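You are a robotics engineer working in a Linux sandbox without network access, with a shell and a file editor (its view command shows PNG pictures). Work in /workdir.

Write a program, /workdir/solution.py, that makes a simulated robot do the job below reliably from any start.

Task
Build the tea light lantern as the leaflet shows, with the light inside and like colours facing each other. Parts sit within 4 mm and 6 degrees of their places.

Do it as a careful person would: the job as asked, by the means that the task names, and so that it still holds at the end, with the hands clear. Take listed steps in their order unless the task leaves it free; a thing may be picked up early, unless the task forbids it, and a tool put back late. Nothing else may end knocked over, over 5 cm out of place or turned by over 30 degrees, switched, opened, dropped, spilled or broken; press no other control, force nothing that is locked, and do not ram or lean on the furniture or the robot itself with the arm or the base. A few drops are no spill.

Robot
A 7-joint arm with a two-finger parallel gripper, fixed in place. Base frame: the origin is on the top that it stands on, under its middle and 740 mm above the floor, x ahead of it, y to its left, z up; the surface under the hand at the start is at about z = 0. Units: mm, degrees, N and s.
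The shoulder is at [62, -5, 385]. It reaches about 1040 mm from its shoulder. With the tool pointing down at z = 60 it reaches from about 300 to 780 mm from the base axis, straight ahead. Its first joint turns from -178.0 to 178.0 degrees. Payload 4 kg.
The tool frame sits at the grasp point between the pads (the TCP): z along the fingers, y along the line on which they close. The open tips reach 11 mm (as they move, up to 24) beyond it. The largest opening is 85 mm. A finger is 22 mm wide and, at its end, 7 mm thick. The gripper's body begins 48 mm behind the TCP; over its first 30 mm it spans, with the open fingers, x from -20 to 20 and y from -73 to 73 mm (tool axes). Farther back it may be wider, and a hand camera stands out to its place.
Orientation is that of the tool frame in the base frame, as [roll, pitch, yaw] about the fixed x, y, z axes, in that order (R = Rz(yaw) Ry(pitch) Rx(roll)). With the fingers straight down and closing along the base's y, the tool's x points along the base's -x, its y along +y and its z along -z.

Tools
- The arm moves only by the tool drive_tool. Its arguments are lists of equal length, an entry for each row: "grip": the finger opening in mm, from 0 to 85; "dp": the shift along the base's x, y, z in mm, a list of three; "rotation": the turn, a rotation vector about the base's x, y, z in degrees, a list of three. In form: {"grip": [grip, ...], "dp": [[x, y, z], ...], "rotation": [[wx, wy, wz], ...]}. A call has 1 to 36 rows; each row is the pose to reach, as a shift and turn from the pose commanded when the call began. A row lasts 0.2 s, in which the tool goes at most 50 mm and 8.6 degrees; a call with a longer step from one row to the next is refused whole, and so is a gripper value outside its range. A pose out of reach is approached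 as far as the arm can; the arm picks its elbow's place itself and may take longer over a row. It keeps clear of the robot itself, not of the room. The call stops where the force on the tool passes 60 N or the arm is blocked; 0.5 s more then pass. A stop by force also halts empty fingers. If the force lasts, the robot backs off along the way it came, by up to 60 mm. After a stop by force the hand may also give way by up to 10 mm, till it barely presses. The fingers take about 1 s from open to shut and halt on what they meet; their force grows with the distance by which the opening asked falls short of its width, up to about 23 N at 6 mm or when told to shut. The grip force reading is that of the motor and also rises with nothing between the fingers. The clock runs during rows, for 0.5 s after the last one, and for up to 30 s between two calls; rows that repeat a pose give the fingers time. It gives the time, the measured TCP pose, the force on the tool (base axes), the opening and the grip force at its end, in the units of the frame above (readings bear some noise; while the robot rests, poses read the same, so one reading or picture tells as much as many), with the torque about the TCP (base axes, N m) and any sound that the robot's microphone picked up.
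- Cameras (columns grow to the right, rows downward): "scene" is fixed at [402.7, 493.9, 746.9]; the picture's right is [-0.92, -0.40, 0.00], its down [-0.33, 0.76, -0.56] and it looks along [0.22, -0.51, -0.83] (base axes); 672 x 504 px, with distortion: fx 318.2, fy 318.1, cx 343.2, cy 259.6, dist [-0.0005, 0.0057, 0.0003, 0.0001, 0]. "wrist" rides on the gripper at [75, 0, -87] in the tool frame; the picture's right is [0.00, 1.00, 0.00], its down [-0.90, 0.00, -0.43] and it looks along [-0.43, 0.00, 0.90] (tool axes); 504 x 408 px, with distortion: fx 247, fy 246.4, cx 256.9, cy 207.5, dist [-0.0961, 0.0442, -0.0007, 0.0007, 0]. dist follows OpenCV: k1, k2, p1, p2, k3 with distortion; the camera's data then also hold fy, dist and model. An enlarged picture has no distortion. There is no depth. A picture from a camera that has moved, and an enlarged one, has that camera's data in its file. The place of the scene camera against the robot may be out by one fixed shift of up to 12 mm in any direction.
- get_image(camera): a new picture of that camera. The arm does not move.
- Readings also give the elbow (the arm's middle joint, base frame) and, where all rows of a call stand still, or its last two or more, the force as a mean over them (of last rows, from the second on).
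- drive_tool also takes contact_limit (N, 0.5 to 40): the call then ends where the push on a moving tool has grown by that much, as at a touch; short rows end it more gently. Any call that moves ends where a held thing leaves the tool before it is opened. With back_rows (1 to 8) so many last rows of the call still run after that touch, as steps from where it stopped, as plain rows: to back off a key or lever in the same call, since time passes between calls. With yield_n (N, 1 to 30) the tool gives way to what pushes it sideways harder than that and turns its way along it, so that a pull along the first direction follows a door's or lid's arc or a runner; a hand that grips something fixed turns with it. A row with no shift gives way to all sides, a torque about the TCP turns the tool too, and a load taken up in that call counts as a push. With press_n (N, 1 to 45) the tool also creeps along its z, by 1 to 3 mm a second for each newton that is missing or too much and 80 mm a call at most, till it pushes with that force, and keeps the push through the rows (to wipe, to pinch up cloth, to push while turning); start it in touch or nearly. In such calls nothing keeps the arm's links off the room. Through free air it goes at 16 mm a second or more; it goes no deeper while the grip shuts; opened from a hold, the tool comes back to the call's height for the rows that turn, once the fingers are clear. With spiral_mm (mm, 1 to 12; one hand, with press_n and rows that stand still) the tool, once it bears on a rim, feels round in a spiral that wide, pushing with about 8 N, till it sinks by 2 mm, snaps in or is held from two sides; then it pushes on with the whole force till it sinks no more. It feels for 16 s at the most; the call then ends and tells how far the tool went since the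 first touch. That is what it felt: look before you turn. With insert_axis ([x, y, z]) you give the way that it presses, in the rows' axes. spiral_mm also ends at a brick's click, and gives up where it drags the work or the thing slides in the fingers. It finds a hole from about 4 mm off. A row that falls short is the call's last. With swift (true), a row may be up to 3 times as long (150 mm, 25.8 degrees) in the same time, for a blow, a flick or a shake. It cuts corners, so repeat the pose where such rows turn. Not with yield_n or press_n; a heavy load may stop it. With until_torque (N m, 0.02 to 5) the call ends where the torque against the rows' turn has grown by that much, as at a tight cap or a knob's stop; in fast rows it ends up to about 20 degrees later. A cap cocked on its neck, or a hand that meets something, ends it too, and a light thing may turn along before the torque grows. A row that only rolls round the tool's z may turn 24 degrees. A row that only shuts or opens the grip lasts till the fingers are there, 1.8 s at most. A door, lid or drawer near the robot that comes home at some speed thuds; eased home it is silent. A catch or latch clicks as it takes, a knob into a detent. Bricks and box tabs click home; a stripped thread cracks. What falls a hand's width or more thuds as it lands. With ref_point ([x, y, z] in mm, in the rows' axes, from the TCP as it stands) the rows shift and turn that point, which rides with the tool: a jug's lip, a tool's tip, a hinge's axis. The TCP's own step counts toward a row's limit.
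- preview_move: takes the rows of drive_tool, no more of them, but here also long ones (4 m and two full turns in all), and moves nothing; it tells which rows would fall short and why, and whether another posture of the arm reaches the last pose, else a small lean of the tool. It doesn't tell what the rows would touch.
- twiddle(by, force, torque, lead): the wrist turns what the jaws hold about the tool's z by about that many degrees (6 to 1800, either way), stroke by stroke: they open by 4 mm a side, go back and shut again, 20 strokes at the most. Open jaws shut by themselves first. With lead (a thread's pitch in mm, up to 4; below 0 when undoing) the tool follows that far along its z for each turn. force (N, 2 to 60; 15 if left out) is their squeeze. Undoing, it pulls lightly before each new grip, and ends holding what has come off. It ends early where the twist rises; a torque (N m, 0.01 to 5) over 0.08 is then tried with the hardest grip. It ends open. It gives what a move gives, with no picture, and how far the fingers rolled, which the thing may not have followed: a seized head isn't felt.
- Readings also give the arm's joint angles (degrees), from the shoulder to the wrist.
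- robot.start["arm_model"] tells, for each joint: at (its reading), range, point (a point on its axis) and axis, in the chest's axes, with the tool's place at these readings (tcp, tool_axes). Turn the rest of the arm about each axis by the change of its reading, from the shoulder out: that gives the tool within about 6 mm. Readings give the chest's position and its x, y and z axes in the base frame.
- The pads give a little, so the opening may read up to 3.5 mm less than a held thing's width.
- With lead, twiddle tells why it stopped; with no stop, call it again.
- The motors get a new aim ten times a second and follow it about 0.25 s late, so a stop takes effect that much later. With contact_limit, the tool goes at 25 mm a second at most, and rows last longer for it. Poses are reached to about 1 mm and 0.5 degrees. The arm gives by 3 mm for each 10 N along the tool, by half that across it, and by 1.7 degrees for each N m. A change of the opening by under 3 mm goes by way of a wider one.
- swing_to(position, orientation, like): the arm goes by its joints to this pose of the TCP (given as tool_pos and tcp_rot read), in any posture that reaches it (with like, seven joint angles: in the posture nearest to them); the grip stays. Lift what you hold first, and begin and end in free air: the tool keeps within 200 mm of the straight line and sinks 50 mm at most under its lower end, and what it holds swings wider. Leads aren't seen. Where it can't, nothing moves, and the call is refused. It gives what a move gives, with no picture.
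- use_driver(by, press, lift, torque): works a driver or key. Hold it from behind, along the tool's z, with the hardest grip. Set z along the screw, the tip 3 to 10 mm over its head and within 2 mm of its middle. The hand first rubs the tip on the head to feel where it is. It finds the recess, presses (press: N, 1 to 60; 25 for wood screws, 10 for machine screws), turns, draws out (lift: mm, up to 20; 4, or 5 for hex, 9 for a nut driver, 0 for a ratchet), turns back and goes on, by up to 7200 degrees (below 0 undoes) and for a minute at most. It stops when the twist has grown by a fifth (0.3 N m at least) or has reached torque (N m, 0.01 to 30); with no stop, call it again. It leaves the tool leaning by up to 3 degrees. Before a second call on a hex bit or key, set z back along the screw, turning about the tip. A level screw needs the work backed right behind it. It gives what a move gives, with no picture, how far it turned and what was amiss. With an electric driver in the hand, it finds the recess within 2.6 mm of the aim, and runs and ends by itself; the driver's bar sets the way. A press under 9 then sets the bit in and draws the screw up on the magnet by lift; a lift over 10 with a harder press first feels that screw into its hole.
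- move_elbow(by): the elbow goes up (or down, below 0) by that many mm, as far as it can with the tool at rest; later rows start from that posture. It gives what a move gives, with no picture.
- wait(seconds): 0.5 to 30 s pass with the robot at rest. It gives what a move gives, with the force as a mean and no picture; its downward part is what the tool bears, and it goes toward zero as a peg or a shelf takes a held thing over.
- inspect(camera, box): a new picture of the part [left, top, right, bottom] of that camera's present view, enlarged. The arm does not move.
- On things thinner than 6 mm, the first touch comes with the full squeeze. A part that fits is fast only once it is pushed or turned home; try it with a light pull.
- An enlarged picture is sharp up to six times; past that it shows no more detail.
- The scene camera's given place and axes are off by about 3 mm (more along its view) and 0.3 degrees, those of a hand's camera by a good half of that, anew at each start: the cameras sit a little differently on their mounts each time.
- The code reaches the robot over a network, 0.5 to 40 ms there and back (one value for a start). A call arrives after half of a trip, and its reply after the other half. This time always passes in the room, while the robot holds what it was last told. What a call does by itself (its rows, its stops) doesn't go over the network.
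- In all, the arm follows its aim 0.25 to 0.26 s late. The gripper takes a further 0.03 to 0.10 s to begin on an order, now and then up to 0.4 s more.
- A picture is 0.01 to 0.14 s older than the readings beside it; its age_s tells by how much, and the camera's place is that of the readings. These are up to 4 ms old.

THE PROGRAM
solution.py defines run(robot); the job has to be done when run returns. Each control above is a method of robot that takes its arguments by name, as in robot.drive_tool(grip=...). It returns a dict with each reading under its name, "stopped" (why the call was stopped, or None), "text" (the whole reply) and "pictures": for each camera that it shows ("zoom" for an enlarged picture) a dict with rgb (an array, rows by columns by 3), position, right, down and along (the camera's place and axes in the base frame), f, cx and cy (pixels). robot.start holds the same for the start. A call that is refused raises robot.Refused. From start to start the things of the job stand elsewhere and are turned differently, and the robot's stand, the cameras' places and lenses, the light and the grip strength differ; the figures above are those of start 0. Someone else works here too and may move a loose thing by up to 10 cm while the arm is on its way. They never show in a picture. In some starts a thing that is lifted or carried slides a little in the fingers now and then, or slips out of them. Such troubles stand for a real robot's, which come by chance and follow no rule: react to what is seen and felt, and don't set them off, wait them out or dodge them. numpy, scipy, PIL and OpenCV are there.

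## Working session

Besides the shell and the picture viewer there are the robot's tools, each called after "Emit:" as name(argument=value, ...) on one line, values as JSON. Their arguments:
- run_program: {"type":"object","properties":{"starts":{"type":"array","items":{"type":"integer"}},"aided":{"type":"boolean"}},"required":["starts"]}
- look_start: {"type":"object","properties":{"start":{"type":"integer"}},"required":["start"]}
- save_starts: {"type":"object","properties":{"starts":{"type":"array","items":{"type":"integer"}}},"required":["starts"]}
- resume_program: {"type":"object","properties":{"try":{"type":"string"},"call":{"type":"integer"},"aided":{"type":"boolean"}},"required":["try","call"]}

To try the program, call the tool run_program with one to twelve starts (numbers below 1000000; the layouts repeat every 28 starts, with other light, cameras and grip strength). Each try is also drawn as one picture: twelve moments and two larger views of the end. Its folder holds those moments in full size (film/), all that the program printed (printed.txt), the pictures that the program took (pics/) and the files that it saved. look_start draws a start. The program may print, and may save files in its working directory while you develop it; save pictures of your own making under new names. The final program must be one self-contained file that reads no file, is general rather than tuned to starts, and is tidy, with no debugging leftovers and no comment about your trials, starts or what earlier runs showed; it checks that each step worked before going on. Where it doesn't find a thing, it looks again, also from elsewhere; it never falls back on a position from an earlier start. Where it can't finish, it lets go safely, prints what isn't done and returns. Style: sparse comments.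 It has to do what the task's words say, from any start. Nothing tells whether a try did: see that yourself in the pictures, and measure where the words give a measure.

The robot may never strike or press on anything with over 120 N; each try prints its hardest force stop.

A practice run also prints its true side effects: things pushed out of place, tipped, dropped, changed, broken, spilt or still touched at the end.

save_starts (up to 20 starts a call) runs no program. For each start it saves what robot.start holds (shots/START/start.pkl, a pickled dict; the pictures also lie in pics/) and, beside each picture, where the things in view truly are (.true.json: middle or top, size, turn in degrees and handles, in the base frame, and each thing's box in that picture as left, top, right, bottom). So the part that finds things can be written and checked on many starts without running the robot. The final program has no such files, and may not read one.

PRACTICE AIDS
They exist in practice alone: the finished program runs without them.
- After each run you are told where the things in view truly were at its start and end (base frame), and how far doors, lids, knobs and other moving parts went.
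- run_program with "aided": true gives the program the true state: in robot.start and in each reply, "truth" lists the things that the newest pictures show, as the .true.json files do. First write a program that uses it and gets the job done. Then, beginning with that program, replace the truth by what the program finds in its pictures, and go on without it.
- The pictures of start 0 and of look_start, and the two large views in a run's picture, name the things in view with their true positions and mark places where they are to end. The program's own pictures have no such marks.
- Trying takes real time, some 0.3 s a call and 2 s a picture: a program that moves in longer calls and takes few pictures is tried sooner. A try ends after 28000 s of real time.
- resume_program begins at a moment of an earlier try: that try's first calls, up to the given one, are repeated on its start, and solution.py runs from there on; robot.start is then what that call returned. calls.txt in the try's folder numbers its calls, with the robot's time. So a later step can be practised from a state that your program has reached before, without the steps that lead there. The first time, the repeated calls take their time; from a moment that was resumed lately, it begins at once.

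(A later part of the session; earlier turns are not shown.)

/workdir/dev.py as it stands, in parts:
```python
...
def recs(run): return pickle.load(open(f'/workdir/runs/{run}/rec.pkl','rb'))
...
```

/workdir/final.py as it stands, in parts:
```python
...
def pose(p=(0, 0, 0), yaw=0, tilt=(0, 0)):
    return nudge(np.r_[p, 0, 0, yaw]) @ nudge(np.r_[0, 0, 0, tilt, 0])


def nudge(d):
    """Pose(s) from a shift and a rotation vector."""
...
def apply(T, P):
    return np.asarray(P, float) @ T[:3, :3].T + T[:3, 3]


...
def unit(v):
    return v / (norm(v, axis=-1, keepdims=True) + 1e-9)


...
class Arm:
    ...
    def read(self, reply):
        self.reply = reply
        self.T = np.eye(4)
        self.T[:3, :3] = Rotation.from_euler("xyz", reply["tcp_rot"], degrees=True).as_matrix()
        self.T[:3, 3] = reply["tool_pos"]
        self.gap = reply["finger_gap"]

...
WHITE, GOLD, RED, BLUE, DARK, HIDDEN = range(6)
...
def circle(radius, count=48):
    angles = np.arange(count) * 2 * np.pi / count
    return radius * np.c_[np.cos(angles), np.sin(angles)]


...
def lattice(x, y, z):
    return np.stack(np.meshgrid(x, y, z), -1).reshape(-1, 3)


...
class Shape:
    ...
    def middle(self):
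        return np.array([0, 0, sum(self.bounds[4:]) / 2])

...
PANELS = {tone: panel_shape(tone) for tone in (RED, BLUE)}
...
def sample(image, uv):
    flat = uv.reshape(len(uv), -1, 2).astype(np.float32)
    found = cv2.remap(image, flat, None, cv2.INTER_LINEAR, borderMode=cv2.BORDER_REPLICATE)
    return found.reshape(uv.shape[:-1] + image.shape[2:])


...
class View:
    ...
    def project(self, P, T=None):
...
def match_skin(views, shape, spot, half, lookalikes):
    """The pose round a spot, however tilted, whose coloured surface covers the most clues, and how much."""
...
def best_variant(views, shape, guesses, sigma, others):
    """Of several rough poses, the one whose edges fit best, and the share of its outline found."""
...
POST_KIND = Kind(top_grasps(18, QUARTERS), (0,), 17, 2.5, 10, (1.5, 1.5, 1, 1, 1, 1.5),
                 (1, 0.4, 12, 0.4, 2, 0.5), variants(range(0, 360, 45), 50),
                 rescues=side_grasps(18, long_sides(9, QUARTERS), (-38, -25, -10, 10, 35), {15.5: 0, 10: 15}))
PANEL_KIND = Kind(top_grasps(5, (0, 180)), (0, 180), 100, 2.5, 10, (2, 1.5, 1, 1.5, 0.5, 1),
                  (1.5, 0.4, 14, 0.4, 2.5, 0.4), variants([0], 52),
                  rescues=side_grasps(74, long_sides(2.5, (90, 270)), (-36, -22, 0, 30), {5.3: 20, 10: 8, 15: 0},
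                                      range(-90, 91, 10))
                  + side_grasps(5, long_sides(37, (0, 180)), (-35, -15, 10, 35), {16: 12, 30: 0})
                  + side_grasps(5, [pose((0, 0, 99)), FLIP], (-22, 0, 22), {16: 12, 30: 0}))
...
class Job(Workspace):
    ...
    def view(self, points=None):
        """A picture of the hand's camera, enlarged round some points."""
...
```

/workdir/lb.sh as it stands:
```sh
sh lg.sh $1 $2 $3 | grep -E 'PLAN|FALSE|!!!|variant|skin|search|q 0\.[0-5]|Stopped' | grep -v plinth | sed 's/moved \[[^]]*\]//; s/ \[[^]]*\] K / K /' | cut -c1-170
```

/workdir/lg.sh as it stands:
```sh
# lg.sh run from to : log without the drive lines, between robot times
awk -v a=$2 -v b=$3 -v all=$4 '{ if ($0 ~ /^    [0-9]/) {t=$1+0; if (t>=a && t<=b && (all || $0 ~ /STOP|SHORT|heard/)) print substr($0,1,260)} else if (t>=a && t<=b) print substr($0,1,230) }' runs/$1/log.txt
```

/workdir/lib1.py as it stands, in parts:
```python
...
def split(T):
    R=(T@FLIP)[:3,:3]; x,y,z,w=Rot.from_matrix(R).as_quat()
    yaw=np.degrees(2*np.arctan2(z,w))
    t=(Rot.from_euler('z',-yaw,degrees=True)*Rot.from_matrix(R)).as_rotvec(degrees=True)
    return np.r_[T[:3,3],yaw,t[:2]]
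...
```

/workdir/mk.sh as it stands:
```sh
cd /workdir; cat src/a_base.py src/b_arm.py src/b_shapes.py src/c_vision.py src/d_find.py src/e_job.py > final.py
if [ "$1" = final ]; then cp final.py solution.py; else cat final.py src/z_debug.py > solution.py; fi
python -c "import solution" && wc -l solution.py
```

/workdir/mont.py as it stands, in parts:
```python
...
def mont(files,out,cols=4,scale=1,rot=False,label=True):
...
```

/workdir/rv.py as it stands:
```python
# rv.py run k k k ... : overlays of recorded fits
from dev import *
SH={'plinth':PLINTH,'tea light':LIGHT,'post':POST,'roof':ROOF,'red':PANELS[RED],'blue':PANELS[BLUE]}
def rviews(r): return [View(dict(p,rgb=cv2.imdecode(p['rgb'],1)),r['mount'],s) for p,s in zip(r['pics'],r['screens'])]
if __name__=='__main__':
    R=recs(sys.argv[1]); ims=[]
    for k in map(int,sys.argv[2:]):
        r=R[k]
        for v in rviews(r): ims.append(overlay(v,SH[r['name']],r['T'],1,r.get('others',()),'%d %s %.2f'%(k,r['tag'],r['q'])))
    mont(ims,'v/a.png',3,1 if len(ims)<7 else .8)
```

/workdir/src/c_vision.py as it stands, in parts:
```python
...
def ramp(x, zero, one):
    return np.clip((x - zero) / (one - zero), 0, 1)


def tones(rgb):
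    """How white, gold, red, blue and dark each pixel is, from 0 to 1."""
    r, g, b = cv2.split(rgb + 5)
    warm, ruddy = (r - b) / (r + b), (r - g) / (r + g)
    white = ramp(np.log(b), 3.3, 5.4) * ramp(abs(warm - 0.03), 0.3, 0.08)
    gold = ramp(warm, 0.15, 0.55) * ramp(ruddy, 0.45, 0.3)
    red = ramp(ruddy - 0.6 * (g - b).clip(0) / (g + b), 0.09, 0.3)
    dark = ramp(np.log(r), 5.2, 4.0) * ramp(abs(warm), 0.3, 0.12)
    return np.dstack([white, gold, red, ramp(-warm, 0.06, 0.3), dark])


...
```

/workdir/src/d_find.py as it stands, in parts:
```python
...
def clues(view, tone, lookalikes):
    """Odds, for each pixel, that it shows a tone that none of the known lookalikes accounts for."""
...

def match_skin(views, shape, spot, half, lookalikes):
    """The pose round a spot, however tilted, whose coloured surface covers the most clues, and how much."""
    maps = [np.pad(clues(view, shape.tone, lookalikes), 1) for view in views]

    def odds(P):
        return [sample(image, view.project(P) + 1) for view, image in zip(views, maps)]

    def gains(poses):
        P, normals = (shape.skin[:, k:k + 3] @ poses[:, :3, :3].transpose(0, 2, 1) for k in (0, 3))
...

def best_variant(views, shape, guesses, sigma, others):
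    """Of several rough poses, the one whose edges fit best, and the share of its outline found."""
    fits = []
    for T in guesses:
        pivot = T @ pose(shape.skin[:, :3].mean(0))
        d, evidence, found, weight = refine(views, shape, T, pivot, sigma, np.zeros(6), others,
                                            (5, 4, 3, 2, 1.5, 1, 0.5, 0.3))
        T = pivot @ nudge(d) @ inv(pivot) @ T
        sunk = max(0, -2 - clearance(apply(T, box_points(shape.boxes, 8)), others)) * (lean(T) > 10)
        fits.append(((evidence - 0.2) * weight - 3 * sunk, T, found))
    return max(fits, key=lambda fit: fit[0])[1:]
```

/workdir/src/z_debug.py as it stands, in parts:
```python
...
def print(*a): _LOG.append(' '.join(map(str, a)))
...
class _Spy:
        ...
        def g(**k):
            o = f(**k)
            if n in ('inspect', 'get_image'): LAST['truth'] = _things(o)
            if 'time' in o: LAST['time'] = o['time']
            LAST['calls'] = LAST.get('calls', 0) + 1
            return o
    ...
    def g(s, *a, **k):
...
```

Emit:
run_program(starts=[0,3,8,9,12,14,5,20], aided=true)

```text
start 0: the program ran to its end; ended at 506 s after 363 calls; force stops 0; side effects: none; picture: runs/017_start0/film.png
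truly, at the start (base frame, mm): battery tea light middle [124.0, 325.0, 19.0], turned -51.0 degrees; grooved lantern post middle [375.0, 235.0, 70.0], turned -180.0 degrees; grooved lantern post middle [322.0, 235.0, 70.0], turned -180.0 degrees; grooved lantern post middle [269.0, 235.0, 70.0], turned -180.0 degrees; grooved lantern post middle [216.0, 235.0, 70.0], turned -180.0 degrees; red window panel middle [625.0, 230.0, 58.0], turned 90.0 degrees; blue window panel middle [675.0, 230.0, 58.0], turned 90.0 degrees; red window panel middle [725.0, 230.0, 58.0], turned 90.0 degrees; blue window panel middle [775.0, 230.0, 58.0], turned 90.0 degrees; stepped lantern roof middle [755.0, 369.0, 33.0], turned -56.0 degrees
truly, at the end (base frame, mm): grooved lantern post middle [542.0, 307.0, 74.0], turned -180.0 degrees; grooved lantern post middle [458.0, 307.0, 74.0], turned -90.0 degrees; red window panel middle [499.0, 307.0, 82.0], turned -1.0 degrees; stepped lantern roof middle [500.0, 264.0, 149.0], turned -90.0 degrees; marble lantern plinth middle [500.0, 265.0, 23.0], turned 0.0 degrees; black project board middle [500.0, 290.0, 15.0], turned 0.0 degrees; lantern leaflet middle [504.0, 565.0, 133.0], turned 1.0 degrees
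!!! dropped blue panel at [-275.   36.  172.] 420.1 The lantern is built. FALSE: take/blue panel

start 3: the program ran to its end; ended at 758 s after 519 calls; force stops 0; side effects: none; picture: runs/017_start3/film.png
truly, at the start (base frame, mm): battery tea light middle [737.0, 265.0, 27.0], turned -170.0 degrees; grooved lantern post middle [625.0, 215.0, 70.0], turned 0.0 degrees; grooved lantern post middle [678.0, 215.0, 70.0], turned 0.0 degrees; grooved lantern post middle [731.0, 215.0, 70.0], turned 0.0 degrees; grooved lantern post middle [784.0, 215.0, 70.0], turned 0.0 degrees; red window panel middle [375.0, 220.0, 58.0], turned -90.0 degrees; blue window panel middle [325.0, 220.0, 58.0], turned -90.0 degrees; red window panel middle [275.0, 220.0, 58.0], turned -90.0 degrees; blue window panel middle [225.0, 220.0, 58.0], turned -90.0 degrees; stepped lantern roof middle [321.0, 98.0, 33.0], turned -171.0 degrees
truly, at the end (base frame, mm): grooved lantern post middle [459.0, 228.0, 74.0], turned -90.0 degrees; grooved lantern post middle [543.0, 228.0, 74.0], turned 180.0 degrees; grooved lantern post middle [542.0, 143.0, 74.0], turned 89.0 degrees; red window panel middle [501.0, 228.0, 82.0], turned 180.0 degrees; stepped lantern roof middle [499.0, 185.0, 149.0], turned 180.0 degrees; marble lantern plinth middle [500.0, 185.0, 23.0], turned 180.0 degrees; black project board middle [500.0, 160.0, 15.0], turned 180.0 degrees; lantern leaflet middle [525.0, -112.0, 133.0], turned 179.0 degrees
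!!! dropped blue panel at [  6.   5. 253.] 370.4 !!! dropped blue panel at [-42.   1. 239.] 525.5 The lantern is built. FALSE: go carry/blue panel put_back/ seated/ seated/ go carry/blue panel put_back/ seated/ seated/

start 8: the program ran to its end; ended at 505 s after 391 calls; force stops 0; side effects: none; picture: runs/017_start8/film.png
truly, at the start (base frame, mm): battery tea light middle [31.0, -418.0, 27.0], turned -25.0 degrees; grooved lantern post middle [215.0, -575.0, 70.0], turned -90.0 degrees; grooved lantern post middle [215.0, -628.0, 70.0], turned -90.0 degrees; grooved lantern post middle [215.0, -681.0, 70.0], turned -90.0 degrees; grooved lantern post middle [215.0, -734.0, 70.0], turned -90.0 degrees; red window panel middle [220.0, -325.0, 58.0], turned -180.0 degrees; blue window panel middle [220.0, -275.0, 58.0], turned -180.0 degrees; red window panel middle [220.0, -225.0, 58.0], turned -180.0 degrees; blue window panel middle [220.0, -175.0, 58.0], turned -180.0 degrees; stepped lantern roof middle [87.0, -230.0, 33.0], turned -33.0 degrees; marble lantern plinth middle [185.0, -450.0, 23.0], turned 90.0 degrees; black project board middle [160.0, -450.0, 15.0], turned 90.0 degrees
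truly, at the end (base frame, mm): grooved lantern post middle [226.0, -492.0, 74.0], turned 91.0 degrees; grooved lantern post middle [142.0, -492.0, 74.0], turned 0.0 degrees; stepped lantern roof middle [185.0, -449.0, 149.0], turned 1.0 degrees; marble lantern plinth middle [184.0, -450.0, 23.0], turned 90.0 degrees; black project board middle [160.0, -450.0, 15.0], turned 90.0 degrees; lantern leaflet middle [-111.0, -434.0, 133.0], turned 91.0 degrees
!!! dropped blue panel at [-102.   23.  253.] 345.8 The lantern is built. FALSE: go carry/blue panel put_back/ seated/

start 9: the program ran to its end; ended at 473 s after 323 calls; force stops 0; side effects: none; picture: runs/017_start9/film.png
truly, at the start (base frame, mm): battery tea light middle [573.0, 360.0, 25.0], turned -68.0 degrees; grooved lantern post middle [675.0, 265.0, 70.0], turned 0.0 degrees; grooved lantern post middle [728.0, 265.0, 70.0], turned 0.0 degrees; grooved lantern post middle [781.0, 265.0, 70.0], turned 0.0 degrees; grooved lantern post middle [834.0, 265.0, 70.0], turned 0.0 degrees; red window panel middle [425.0, 270.0, 58.0], turned -90.0 degrees; blue window panel middle [375.0, 270.0, 58.0], turned -90.0 degrees; red window panel middle [325.0, 270.0, 58.0], turned -90.0 degrees; blue window panel middle [275.0, 270.0, 58.0], turned -90.0 degrees; stepped lantern roof middle [319.0, 150.0, 33.0], turned 9.0 degrees; lantern leaflet middle [629.0, -61.0, 133.0], turned 179.0 degrees; marble lantern plinth middle [550.0, 235.0, 23.0], turned -180.0 degrees; black project board middle [550.0, 210.0, 15.0], turned -180.0 degrees
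truly, at the end (base frame, mm): battery tea light middle [550.0, 236.0, 51.0], turned -115.0 degrees; grooved lantern post middle [508.0, 278.0, 74.0], turned -90.0 degrees; grooved lantern post middle [592.0, 277.0, 74.0], turned 180.0 degrees; grooved lantern post middle [508.0, 194.0, 74.0], turned 0.0 degrees; grooved lantern post middle [592.0, 193.0, 74.0], turned 89.0 degrees; red window panel middle [549.0, 194.0, 82.0], turned 180.0 degrees; blue window panel middle [377.0, 270.0, 58.0], turned -90.0 degrees; red window panel middle [550.0, 278.0, 82.0], turned 180.0 degrees; blue window panel middle [370.0, 256.0, 79.0], turned -90.0 degrees; stepped lantern roof middle [319.0, 150.0, 33.0], turned 9.0 degrees; lantern leaflet middle [629.0, -61.0, 133.0], turned 179.0 degrees; marble lantern plinth middle [550.0, 235.0, 23.0], turned 180.0 degrees; black project board middle [550.0, 210.0, 15.0], turned 180.0 degrees
!!! dropped blue panel at [-158.   17.  216.] 372.1 Stopped: the blue panel was not found. Not in place: blue panel, blue panel, roof. FALSE: take/red panel go carry/blue panel put_back/

start 12: the program ran to its end; ended at 658 s after 462 calls; force stops 0; side effects: none; picture: runs/017_start12/film.png
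truly, at the start (base frame, mm): battery tea light middle [769.0, 187.0, 27.0], turned 29.0 degrees; grooved lantern post middle [675.0, 115.0, 70.0], turned 0.0 degrees; grooved lantern post middle [728.0, 115.0, 70.0], turned 0.0 degrees; grooved lantern post middle [781.0, 115.0, 70.0], turned 0.0 degrees; grooved lantern post middle [834.0, 115.0, 70.0], turned 0.0 degrees; red window panel middle [425.0, 120.0, 58.0], turned -90.0 degrees; blue window panel middle [375.0, 120.0, 58.0], turned -90.0 degrees; red window panel middle [325.0, 120.0, 58.0], turned -90.0 degrees; blue window panel middle [275.0, 120.0, 58.0], turned -90.0 degrees; stepped lantern roof middle [355.0, 4.0, 33.0], turned 171.0 degrees; lantern leaflet middle [559.0, -206.0, 133.0], turned -179.0 degrees; marble lantern plinth middle [550.0, 85.0, 23.0], turned -180.0 degrees; black project board middle [550.0, 60.0, 15.0], turned -180.0 degrees
truly, at the end (base frame, mm): grooved lantern post middle [508.0, 127.0, 74.0], turned -90.0 degrees; grooved lantern post middle [592.0, 127.0, 74.0], turned 180.0 degrees; grooved lantern post middle [508.0, 42.0, 74.0], turned 0.0 degrees; grooved lantern post middle [593.0, 43.0, 74.0], turned 90.0 degrees; red window panel middle [551.0, 127.0, 82.0], turned -179.0 degrees; blue window panel middle [508.0, 84.0, 82.0], turned 90.0 degrees; stepped lantern roof middle [550.0, 84.0, 149.0], turned -180.0 degrees; marble lantern plinth middle [550.0, 85.0, 23.0], turned -180.0 degrees; black project board middle [550.0, 60.0, 15.0], turned -180.0 degrees; lantern leaflet middle [559.0, -206.0, 133.0], turned -179.0 degrees
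!!! dropped blue panel at [ 42.   0. 253.] 328.2 !!! dropped blue panel at [-209.   25.  207.] 407.3 The lantern is built. FALSE: go carry/blue panel put_back/ seated/ go carry/blue panel put_back/ seated/ seated/ seated/

start 14: the program ran to its end; ended at 754 s after 502 calls; force stops 0; side effects: none; picture: runs/017_start14/film.png
truly, at the start (base frame, mm): battery tea light middle [547.0, 359.0, 27.0], turned 19.0 degrees; grooved lantern post middle [375.0, 235.0, 70.0], turned -180.0 degrees; grooved lantern post middle [322.0, 235.0, 70.0], turned -180.0 degrees; grooved lantern post middle [269.0, 235.0, 70.0], turned -180.0 degrees; grooved lantern post middle [216.0, 235.0, 70.0], turned -180.0 degrees; red window panel middle [625.0, 230.0, 58.0], turned 90.0 degrees; blue window panel middle [675.0, 230.0, 58.0], turned 90.0 degrees; red window panel middle [725.0, 230.0, 58.0], turned 90.0 degrees; blue window panel middle [775.0, 230.0, 58.0], turned 90.0 degrees; stepped lantern roof middle [747.0, 363.0, 33.0], turned -87.0 degrees; lantern leaflet middle [498.0, 550.0, 133.0], turned -2.0 degrees; marble lantern plinth middle [500.0, 265.0, 23.0], turned 0.0 degrees; black project board middle [500.0, 290.0, 15.0], turned 0.0 degrees
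truly, at the end (base frame, mm): grooved lantern post middle [542.0, 222.0, 74.0], turned 90.0 degrees; grooved lantern post middle [458.0, 222.0, 74.0], turned 0.0 degrees; red window panel middle [499.0, 222.0, 82.0], turned 0.0 degrees; stepped lantern roof middle [500.0, 264.0, 149.0], turned -90.0 degrees; marble lantern plinth middle [500.0, 264.0, 23.0], turned 0.0 degrees; black project board middle [500.0, 290.0, 15.0], turned 0.0 degrees; lantern leaflet middle [498.0, 550.0, 133.0], turned -2.0 degrees
!!! dropped blue panel at [-143.   25.  227.] 366.6 !!! dropped blue panel at [ 43.   0. 252.] 627.9 The lantern is built. FALSE: go carry/blue panel put_back/ seated/ seated/ seated/ go carry/blue panel put_back/ seated/

start 5: the program ran to its end; ended at 685 s after 469 calls; force stops 0; side effects: none; picture: runs/017_start5/film.png
truly, at the start (base frame, mm): battery tea light middle [172.0, -704.0, 27.0], turned -4.0 degrees; grooved lantern post middle [265.0, -625.0, 70.0], turned -90.0 degrees; grooved lantern post middle [265.0, -678.0, 70.0], turned -90.0 degrees; grooved lantern post middle [265.0, -731.0, 70.0], turned -90.0 degrees; grooved lantern post middle [265.0, -784.0, 70.0], turned -90.0 degrees; red window panel middle [270.0, -375.0, 58.0], turned 180.0 degrees; blue window panel middle [270.0, -325.0, 58.0], turned 180.0 degrees; red window panel middle [270.0, -275.0, 58.0], turned 180.0 degrees; blue window panel middle [270.0, -225.0, 58.0], turned 180.0 degrees; stepped lantern roof middle [142.0, -264.0, 33.0], turned -94.0 degrees; black project board middle [210.0, -500.0, 15.0], turned 90.0 degrees; marble lantern plinth middle [235.0, -500.0, 23.0], turned 90.0 degrees
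truly, at the end (base frame, mm): grooved lantern post middle [277.0, -459.0, 74.0], turned 180.0 degrees; grooved lantern post middle [277.0, -543.0, 74.0], turned 90.0 degrees; grooved lantern post middle [193.0, -542.0, 74.0], turned 0.0 degrees; red window panel middle [277.0, -500.0, 82.0], turned 90.0 degrees; stepped lantern roof middle [235.0, -500.0, 149.0], turned -90.0 degrees; marble lantern plinth middle [235.0, -500.0, 23.0], turned 90.0 degrees; black project board middle [210.0, -500.0, 15.0], turned 90.0 degrees; lantern leaflet middle [-53.0, -479.0, 133.0], turned 93.0 degrees
!!! dropped blue panel at [-66.  19. 255.] 322.4 !!! dropped blue panel at [-174.   19.  211.] 440.0 The lantern is built. FALSE: go carry/blue panel put_back/ seated/ go carry/blue panel put_back/ seated/ seated/ seated/

start 20: the program ran to its end; ended at 561 s after 403 calls; force stops 0; side effects: none; picture: runs/017_start20/film.png
truly, at the start (base frame, mm): battery tea light middle [630.0, 6.0, 27.0], turned 161.0 degrees; grooved lantern post middle [625.0, 165.0, 70.0], turned 0.0 degrees; grooved lantern post middle [678.0, 165.0, 70.0], turned 0.0 degrees; grooved lantern post middle [731.0, 165.0, 70.0], turned 0.0 degrees; grooved lantern post middle [784.0, 165.0, 70.0], turned 0.0 degrees; red window panel middle [375.0, 170.0, 58.0], turned -90.0 degrees; blue window panel middle [325.0, 170.0, 58.0], turned -90.0 degrees; red window panel middle [275.0, 170.0, 58.0], turned -90.0 degrees; blue window panel middle [225.0, 170.0, 58.0], turned -90.0 degrees; stepped lantern roof middle [254.0, 45.0, 33.0], turned 173.0 degrees; lantern leaflet middle [497.0, -154.0, 133.0], turned -179.0 degrees; marble lantern plinth middle [500.0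, 135.0, 23.0], turned -180.0 degrees; black project board middle [500.0, 110.0, 15.0], turned -180.0 degrees
truly, at the end (base frame, mm): grooved lantern post middle [459.0, 178.0, 74.0], turned -90.0 degrees; grooved lantern post middle [542.0, 178.0, 74.0], turned 179.0 degrees; grooved lantern post middle [459.0, 94.0, 74.0], turned 0.0 degrees; grooved lantern post middle [542.0, 93.0, 74.0], turned 90.0 degrees; blue window panel middle [542.0, 135.0, 82.0], turned -90.0 degrees; red window panel middle [500.0, 178.0, 82.0], turned -180.0 degrees; blue window panel middle [459.0, 136.0, 82.0], turned -90.0 degrees; stepped lantern roof middle [501.0, 136.0, 149.0], turned 180.0 degrees; marble lantern plinth middle [500.0, 136.0, 23.0], turned 180.0 degrees; black project board middle [500.0, 110.0, 15.0], turned 180.0 degrees; lantern leaflet middle [497.0, -154.0, 133.0], turned -179.0 degrees
!!! dropped blue panel at [-103.   24.  252.] 314.9 !!! dropped blue panel at [-275.   37.  192.] 458.4 The lantern is built. FALSE: go carry/blue panel put_back/ seated/ seated/ go carry/blue panel put_back/ seated/
```

```bash
cd /workdir; sh lb.sh 017_start9 0 3000 | tail -22; python rv.py 017_start9 $(grep -m3 -E '@.*blue (skin|variant)' runs/017_start9/log.txt | awk '{print substr($1,2)}' | head -3 | tr '\n' ' ')
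```

```text
# FALSE take/red panel
# PLAN 23 std [ 0.  0. 79.] lean 1>0 goal [ -0. -42.  82.] [-0. -0.  1.] entry 100
# PLAN 2 std [ 0.  0. 79.] lean 0>0 goal [-42.  -0.  82.] [-0. -0.  1.] entry 100
!!! dropped blue panel at [-158.   17.  216.] 372.1
# FALSE go
# FALSE carry/blue panel
# FALSE put_back/
# search blue panel 374.7 call 272
  @72 384.9 blue skin72 q 0.00 K [-203.   51.  195.] yaw -128.3 tilt 118.3  ERR [-23.36  29.96 116.18] -90.0 10
  @73 384.9 blue variant q 0.11 K [-128.   34.   47.] yaw 89.3 tilt 5.3  ERR [ 45.07  -0.97 -11.22] -90.0 3
  @74 395.8 blue skin200 q 0.00 K [-174.    9.  121.] yaw 171.8 tilt 160.9  ERR [  6.32 -11.74  42.  ] -90.0 10
  @75 395.8 blue variant q 0.13 K [-125.   35.   62.] yaw -89.2 tilt 4.6  ERR [47.87 -0.58  4.53] -90.0 3
  @76 407.3 blue skin200 q 0.00 K [-163.   35.  137.] yaw 155.5 tilt 139.6  ERR [16.73 14.08 57.99] -90.0 10
  @77 407.3 blue variant q 0.21 K [-43.  -5.  99.] yaw -92.7 tilt 4.6  ERR [137.07 -25.66  19.81] -90.0 10
  @78 420.3 blue skin200 q 0.00 K [ 61. 188. 196.] yaw 109.2 tilt 161.7  ERR [234.01 152.73 138.48] -90.0 3
  @79 433.1 blue skin200 q 0.00 K [-171.   11.   87.] yaw -87.4 tilt 90.8  ERR [  9.02 -10.38   8.12] -90.0 10
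  @80 433.1 blue variant q 0.20 K [-275.   34.   65.] yaw -88.1 tilt 4.1  ERR [-95.12  13.28 -14.21] -90.0 10
  @81 445.1 blue skin200 q 0.02 K [-183.   31.   89.] yaw -105.8 tilt 88.9  ERR [-3.44 10.03 10.41] -90.0 10
  @82 457.6 blue skin72 q 0.01 K [-168.   13.   84.] yaw -95.1 tilt 109.3  ERR [11.97 -7.68  5.48] -90.0 10
  @83 457.6 blue variant q 0.29 K [-226.   37.   62.] yaw 91.0 tilt 2.3  ERR [-46.24  15.7  -16.71] -90.0 10
  @84 469.2 blue skin200 q 0.01 K [-199.   75.  102.] yaw 83.5 tilt 53.1  ERR [-18.98  53.68  23.69] -90.0 10
Stopped: the blue panel was not found. Not in place: blue panel, blue panel, roof.
```

View /workdir/v/a.png

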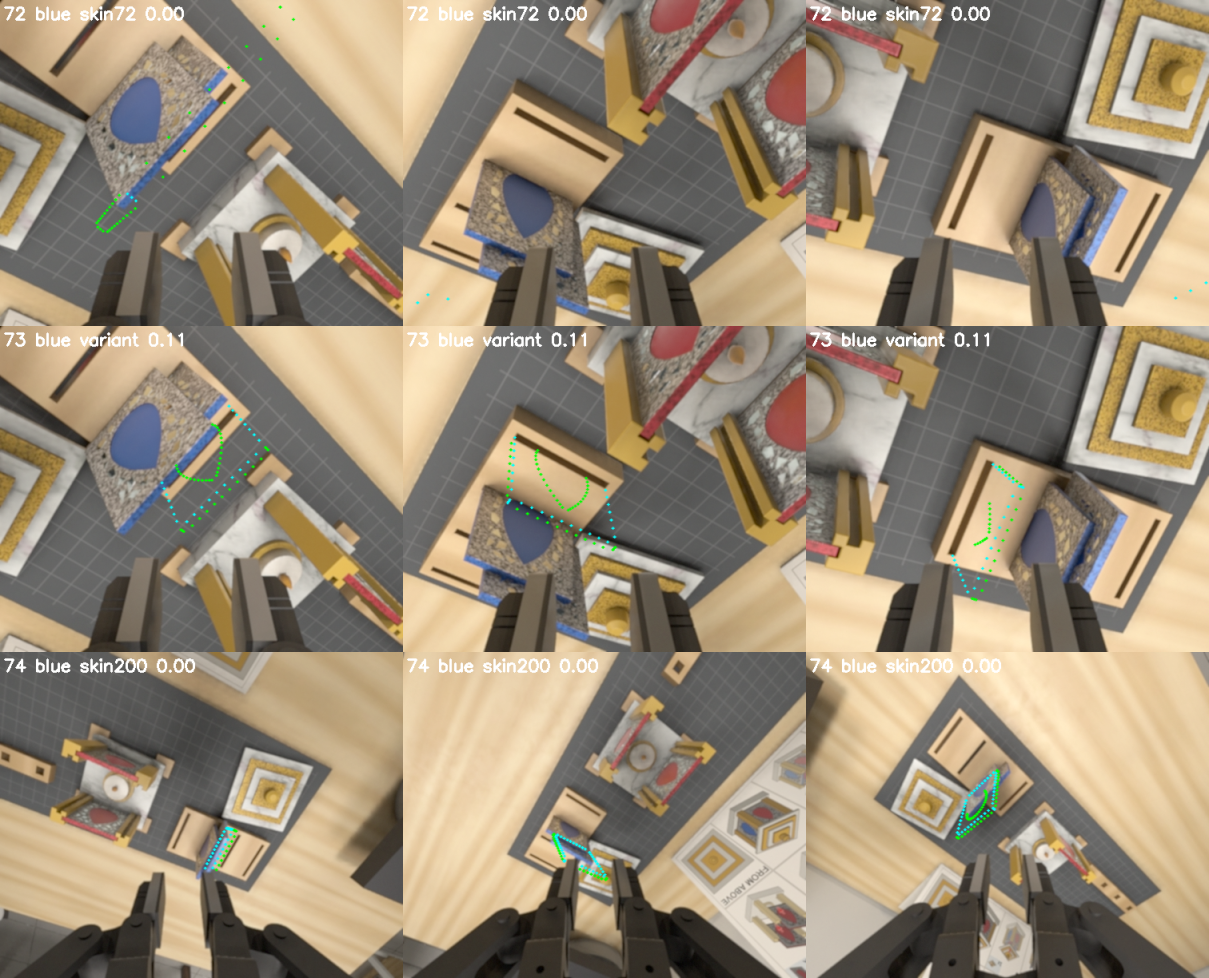

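```bash
cd /workdir; cat > t29.py <<'E'
# re-run recorded close surveys (skin + variant) with the present code
from rv import *
import glob
from final import PANEL_KIND,POST_KIND
L=[]
for run in sorted(sum((glob.glob('runs/'+a+'_*') for a in sys.argv[3:]),[])):
    R=recs(run[5:])
    for k,r in enumerate(R):
        if r['tag'].split()[-1]=='skin72' and r['name'] in sys.argv[2] and r['truth']:
            o=next((x['others'] for x in R[k:] if x['tag'].endswith('variant')),None)
            if o is not None: L.append((run[5:],k,r,o))
for run,k,r,others in L[int(sys.argv[1])::2]:
    sh=SH[r['name']]; V=rviews(r); t0=time.time(); c=np.array(r['truth']['centre'])
    kind=POST_KIND if r['name']=='post' else PANEL_KIND
    got=match_skin(V,sh,r['spot'],72,r['lookalikes'])
    G=[got[0]] if isinstance(got,tuple) else got
    if not len(G): print(run,k,'none',r['truth']['tilt'],(c-r['spot']).round()); continue
    T,q=best_variant(V,sh,[g@v for g in G for v in kind.variants],np.array([6,6,6,10,10,10.]),others)
    e=norm(apply(T,sh.middle())-c)
    print('OK ' if e<3.5 and q>.6 else 'BAD',run,k,r['name'],'tilt',r['truth']['tilt'],'off',(c-r['spot']).round(),'n',len(G),'rough',*['%.0f'%norm(apply(g,sh.middle())-c) for g in G],'err %.1f q %.2f %.0fs'%(e,q,time.time()-t0),flush=True)
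E
sh mk.sh; time (python t29.py 0 red,blue 015 016 017 > v/o0.txt & python t29.py 1 red,blue 015 016 017 > v/o1.txt; wait); cat v/o0.txt v/o1.txt | grep -c OK;  cat v/o0.txt v/o1.txt | grep -v OK; grep OK v/o0.txt | head -5
```

```text
1518 solution.py
107
BAD 016_start0 62 red tilt 13 off [ 1. -2.  3.] n 1 rough 9 err 13.8 q 0.18 2s
BAD 016_start3 80 blue tilt 1 off [-1.  0.  0.] n 1 rough 15 err 9.7 q 0.36 5s
BAD 016_start3 89 blue tilt 1 off [-5. -0. -1.] n 1 rough 18 err 17.4 q 0.31 3s
BAD 016_start9 203 blue tilt 2 off [ 0. -0.  1.] n 1 rough 22 err 23.6 q 0.26 4s
BAD 016_start9 209 blue tilt 2 off [-2.  3. -4.] n 1 rough 20 err 20.3 q 0.27 5s
BAD 017_start14 84 blue tilt 1 off [ 1. -0.  0.] n 1 rough 18 err 14.8 q 0.61 4s
BAD 017_start20 105 blue tilt 2 off [-32.   5. -12.] n 1 rough 28 err 33.6 q 0.29 4s
BAD 017_start3 78 blue tilt 0 off [-0.  0.  1.] n 1 rough 19 err 15.7 q 0.35 8s
BAD 017_start9 72 blue tilt 10 off [-59.   9.   9.] n 1 rough 122 err 77.5 q 0.07 3s
BAD 015_start5 144 red tilt 32 off [ 0. -2.  3.] n 1 rough 27 err 22.2 q 0.23 3s
BAD 016_start3 86 blue tilt 1 off [-5. 11. -9.] n 1 rough 47 err 44.3 q 0.22 4s
BAD 016_start9 206 blue tilt 2 off [ 4. -3.  4.] n 1 rough 17 err 13.1 q 0.32 10s
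BAD 016_start9 214 blue tilt 2 off [-23. -10. -27.] n 1 rough 17 err 16.4 q 0.33 4s
BAD 017_start20 75 blue tilt 0 off [-0. -0.  5.] n 1 rough 12 err 13.9 q 0.30 4s
BAD 017_start9 82 blue tilt 10 off [  3. -10. -10.] n 1 rough 15 err 13.6 q 0.35 3s
OK  015_start5 74 red tilt 90 off [ 1. -0.  6.] n 1 rough 3 err 0.9 q 0.86 3s
OK  015_start5 153 red tilt 0 off [  1.  -0. -43.] n 1 rough 3 err 1.8 q 0.88 2s
OK  016_start0 93 red tilt 0 off [-1.  0. -3.] n 1 rough 2 err 1.6 q 0.95 2s
OK  016_start0 109 blue tilt 90 off [-49. -24. -56.] n 1 rough 2 err 1.2 q 0.85 2s
OK  016_start0 119 blue tilt 89 off [ 54.  27. -54.] n 1 rough 2 err 0.9 q 0.89 2s
real	4m17.803s
user	4m55.594s
sys	3m15.154s
```

```bash
cd /workdir; export OMP_NUM_THREADS=1 OPENBLAS_NUM_THREADS=1; cat > t30.py <<'E'
from rv import *
ims=[]
for a in sys.argv[1:]:
    run,k=a.split(':'); r=recs(run)[int(k)]; sh=SH[r['name']]; V=rviews(r); t=r['truth']
    maps=[np.pad(clues(v,sh.tone,r['lookalikes']),1) for v in V]
    def gains(poses):
        P, normals = (sh.skin[:, k:k + 3] @ poses[:, :3, :3].transpose(0, 2, 1) for k in (0, 3))
        P += poses[:, None, :3, 3]
        areas = [(normals * unit(view.T[:3, 3] - P)).sum(-1).clip(0) for view in V]
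        return (np.array([sample(m,v.project(P)+1) for v,m in zip(V,maps)]) * areas).sum(2) / norm(sh.skin[:, 3:], axis=1).sum()
    C=np.array([pose(t['centre'],t['yaw'],(s*t['tilt']*np.cos(a),s*t['tilt']*np.sin(a)))@pose((0,0,-49.5)) for s in (1,) for a in np.arange(24)*np.pi/12])
    g=gains(C); b=g.mean(0).argmax()
    print(a,'true',g[:,b].round(3)*100,'found',gains(r['T'][None])[:,0].round(3)*100)
    for v,m in zip(V,maps):
        v.lens['rgb']=(v.lens['rgb']*.6+m[1:-1,1:-1,None].clip(0)*np.array([0,120,0])).astype(np.uint8)
        im=cv2.resize(v.lens['rgb'][:,:,::-1],None,fx=1,fy=1); im=np.ascontiguousarray(im)
        for T,col in ((C[b],(255,255,255)),(r['T'],(0,0,255))):
            P=apply(T,sh.skin[:,:3]); f=((sh.skin[:,3:]@T[:3,:3].T)*(v.T[:3,3]-P)).sum(1)>0
            for p in v.project(P[f]): cv2.circle(im,tuple(p.astype(int)),1,col,-1)
        ims.append(im)
mont(ims,'v/a.png',3,.85)
E
python t30.py 016_start9:203 016_start0:62 015_start5:144
```

```text
016_start9:203 true [ 2.2  5.  10.7] found [4.4 4.7 4.8]
016_start0:62 true [10.5 16.4  8.3] found [10.9 16.5  8.6]
015_start5:144 true [22.5 24.8  9.3] found [20.2 22.6  8.4]
```

View /workdir/v/a.png

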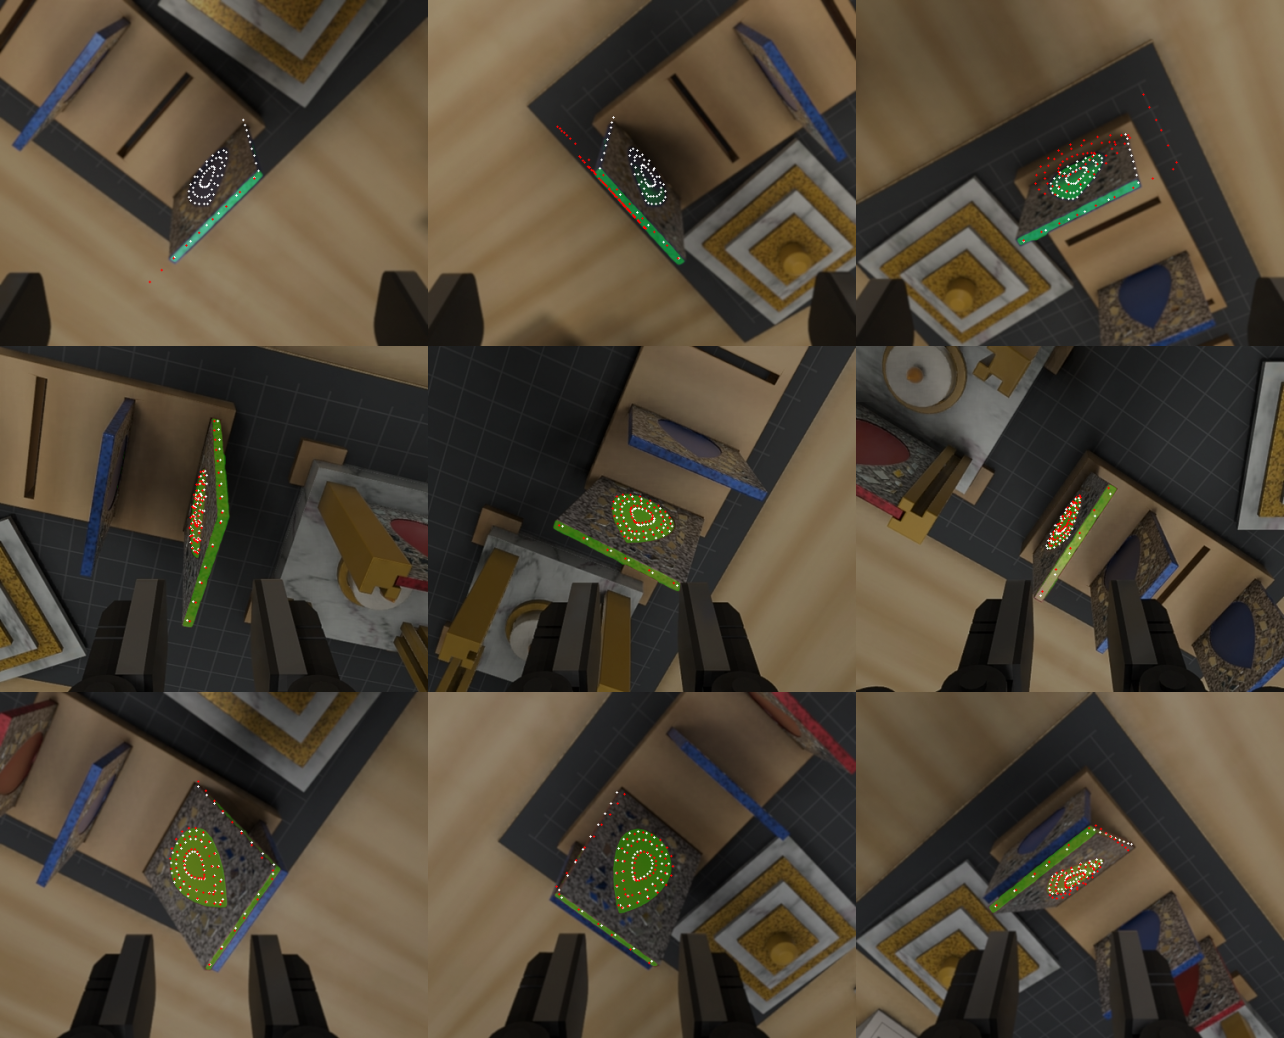

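```bash
cd /workdir; export OMP_NUM_THREADS=1 OPENBLAS_NUM_THREADS=1; cat > t31.py <<'E'
from rv import *
for run in sorted(glob.glob('runs/01[567]_*')):
    R=recs(run[5:]); bg=[]; fg=[]
    for r in R:
        if r['tag']=='blue variant' and r['q']>.7:
            for v in rviews(r):
                R_,g,b=cv2.split(v.rgb+5); m=np.maximum(R_,g); new=(b-m)/(b+m); old=(b-R_)/(b+R_)
                sk=PANELS[BLUE].skin; sk=sk[abs(sk[:,4])>0]; P=apply(r['T'],sk[:,:3]); f=((sk[:,3:]@r['T'][:3,:3].T)*(v.T[:3,3]-P)).sum(1)>0
                uv=v.project(P[f])[None]
                fg.append([np.median(sample(x,uv)) for x in (old,new)]); bg.append([np.percentile(x,85) for x in (old,new)])
    if fg: print(run[5:],'fg min/med',np.min(fg,0),np.median(fg,0),'bg85 max',np.max(bg,0))
E
python t31.py
```

```text
016_start0 fg min/med [0.37 0.23] [0.51 0.28] bg85 max [0.02 0.01]
016_start12 fg min/med [0.24 0.16] [0.48 0.28] bg85 max [0.02 0.01]
016_start3 fg min/med [0.41 0.25] [0.53 0.29] bg85 max [0.02 0.01]
016_start8 fg min/med [-0.38 -0.38] [0.42 0.26] bg85 max [0. 0.]
016_start9 fg min/med [0.39 0.23] [0.5  0.28] bg85 max [-0.01 -0.01]
017_start12 fg min/med [-0.04 -0.04] [0.29 0.2 ] bg85 max [0.02 0.01]
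017_start14 fg min/med [-0.08 -0.08] [0.29 0.17] bg85 max [ 0.01 -0.  ]
017_start20 fg min/med [-0.4 -0.4] [0.16 0.15] bg85 max [0.01 0.  ]
017_start3 fg min/med [-0.07 -0.07] [0.46 0.27] bg85 max [0.02 0.01]
017_start5 fg min/med [0.05 0.05] [0.46 0.28] bg85 max [0.03 0.02]
017_start8 fg min/med [-0.01 -0.01] [0.15 0.15] bg85 max [-0. -0.]
```

```bash
cd /workdir; export OMP_NUM_THREADS=1 OPENBLAS_NUM_THREADS=1; python - <<'E'
p='src/d_find.py'; s=open(p).read()
a=s.index('def match_skin'); b=s.index('def best_variant')
s=s[:a]+'''def distinct(poses, gain, shape, count):
    """The best poses, passing over any that is much like a better one."""
    normal = poses[:, :3, :3] @ shape.bare
    marks = np.c_[poses[:, :3] @ np.r_[shape.middle(), 1], 40 * poses[:, :3, 2],
                  30 * (normal[:, None] * normal[..., None]).reshape(-1, 9)]
    chosen = []
    for k in np.argsort(-gain):
        if len(chosen) < count and (norm(marks[chosen] - marks[k], axis=1) > 10).all():
            chosen.append(k)
    return poses[chosen], gain[chosen]


def match_skin(views, shape, spot, half, lookalikes):
    """The poses round a spot, however tilted, whose coloured surface covers the most clues; the best first."""
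    maps = [np.pad(clues(view, shape.tone, lookalikes), 1) for view in views]

    def odds(P):
        return [sample(image, view.project(P) + 1) for view, image in zip(views, maps)]

    def gains(poses):
        P, normals = (shape.skin[:, k:k + 3] @ poses[:, :3, :3].transpose(0, 2, 1) for k in (0, 3))
        P += poses[:, None, :3, 3]
        areas = [(normals * unit(view.T[:3, 3] - P)).sum(-1).clip(0) for view in views]
        shares = (np.array(odds(P)) * areas).sum(2) / norm(shape.skin[:, 3:], axis=1).sum()
        return (shares.mean(0) + shares.min(0)) / 2 + 0.005 * P[..., 2].min(1).clip(None, 0)

    dice, across = np.random.default_rng(0), np.arange(-half, half + 1, 4)
    cells = lattice(spot[0] + across, spot[1] + across, np.arange(2, 200, 4))
    votes = sum(odds(cells.reshape(10 * len(across), -1, 3))).clip(0).ravel() ** 6 + 1e-9
    cells = cells[dice.choice(len(cells), 12000, p=votes / votes.sum())]
    turns = Rotation.random(len(cells), 1).as_rotvec(degrees=True)
    turns[::3, :2] *= 0.15  # a third of them stand nearly upright
    poses = nudge(np.c_[cells, turns]) @ nudge(np.c_[-dice.choice(shape.skin[:, :3], len(cells)), 0 * cells])
    centre = pose(shape.skin[:, :3].mean(0))
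    size = np.repeat((norm(shape.skin[:, :3] - centre[:3, 3], axis=1).max(), 100), 3)
    gain = gains(poses)
    for keep, spread in zip(np.geomspace(150, 8, 24).astype(int), np.geomspace(0.3, 0.03, 24)):
        parents = distinct(poses, gain, shape, keep)[0] @ centre
        d = dice.normal(size=(len(parents), 30, 6)) * dice.uniform(0, spread, (len(parents), 30, 1)) * size
        d[:, 0] = 0
        poses = parents[:, None] @ nudge(d.reshape(-1, 6)).reshape(-1, 30, 4, 4) @ inv(centre)
        gain = gains(poses.reshape(-1, 4, 4)).reshape(-1, 30)
        poses, gain = poses[np.arange(len(poses)), gain.argmax(1)], gain.max(1)
    poses, gain = distinct(poses, gain, shape, 4)
    return list(poses[gain > max(0.012, 0.6 * gain[0])])


'''+s[b:]
open(p,'w').write(s)
p='src/c_vision.py'; s=open(p).read()
s=s.replace("ramp(-warm, 0.06, 0.3)","ramp(-warm, 0.05, 0.22)")
open(p,'w').write(s)
E
sh mk.sh;  time (python t29.py 0 red,blue 015 016 017 > v/o0.txt & python t29.py 1 red,blue 015 016 017 > v/o1.txt; wait); cat v/o0.txt v/o1.txt | grep -c OK;  cat v/o0.txt v/o1.txt | grep -v OK; grep OK v/o0.txt | head -5
```

```text
1533 solution.py
120
BAD 016_start9 203 blue tilt 2 off [ 0. -0.  1.] n 4 rough 22 22 19 18 err 13.0 q 0.32 6s
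017_start9 72 none 10 [-59.   9.   9.]
OK  015_start5 74 red tilt 90 off [ 1. -0.  6.] n 4 rough 1 6 6 4 err 0.9 q 0.86 7s
OK  015_start5 153 red tilt 0 off [  1.  -0. -43.] n 4 rough 1 10 14 10 err 1.8 q 0.88 6s
OK  016_start0 62 red tilt 13 off [ 1. -2.  3.] n 2 rough 2 19 err 0.6 q 0.97 8s
OK  016_start0 93 red tilt 0 off [-1.  0. -3.] n 4 rough 1 9 3 5 err 1.6 q 0.95 11s
OK  016_start0 109 blue tilt 90 off [-49. -24. -56.] n 4 rough 3 7 5 5 err 1.2 q 0.85 11s
real	7m8.352s
user	9m8.728s
sys	4m47.931s
```

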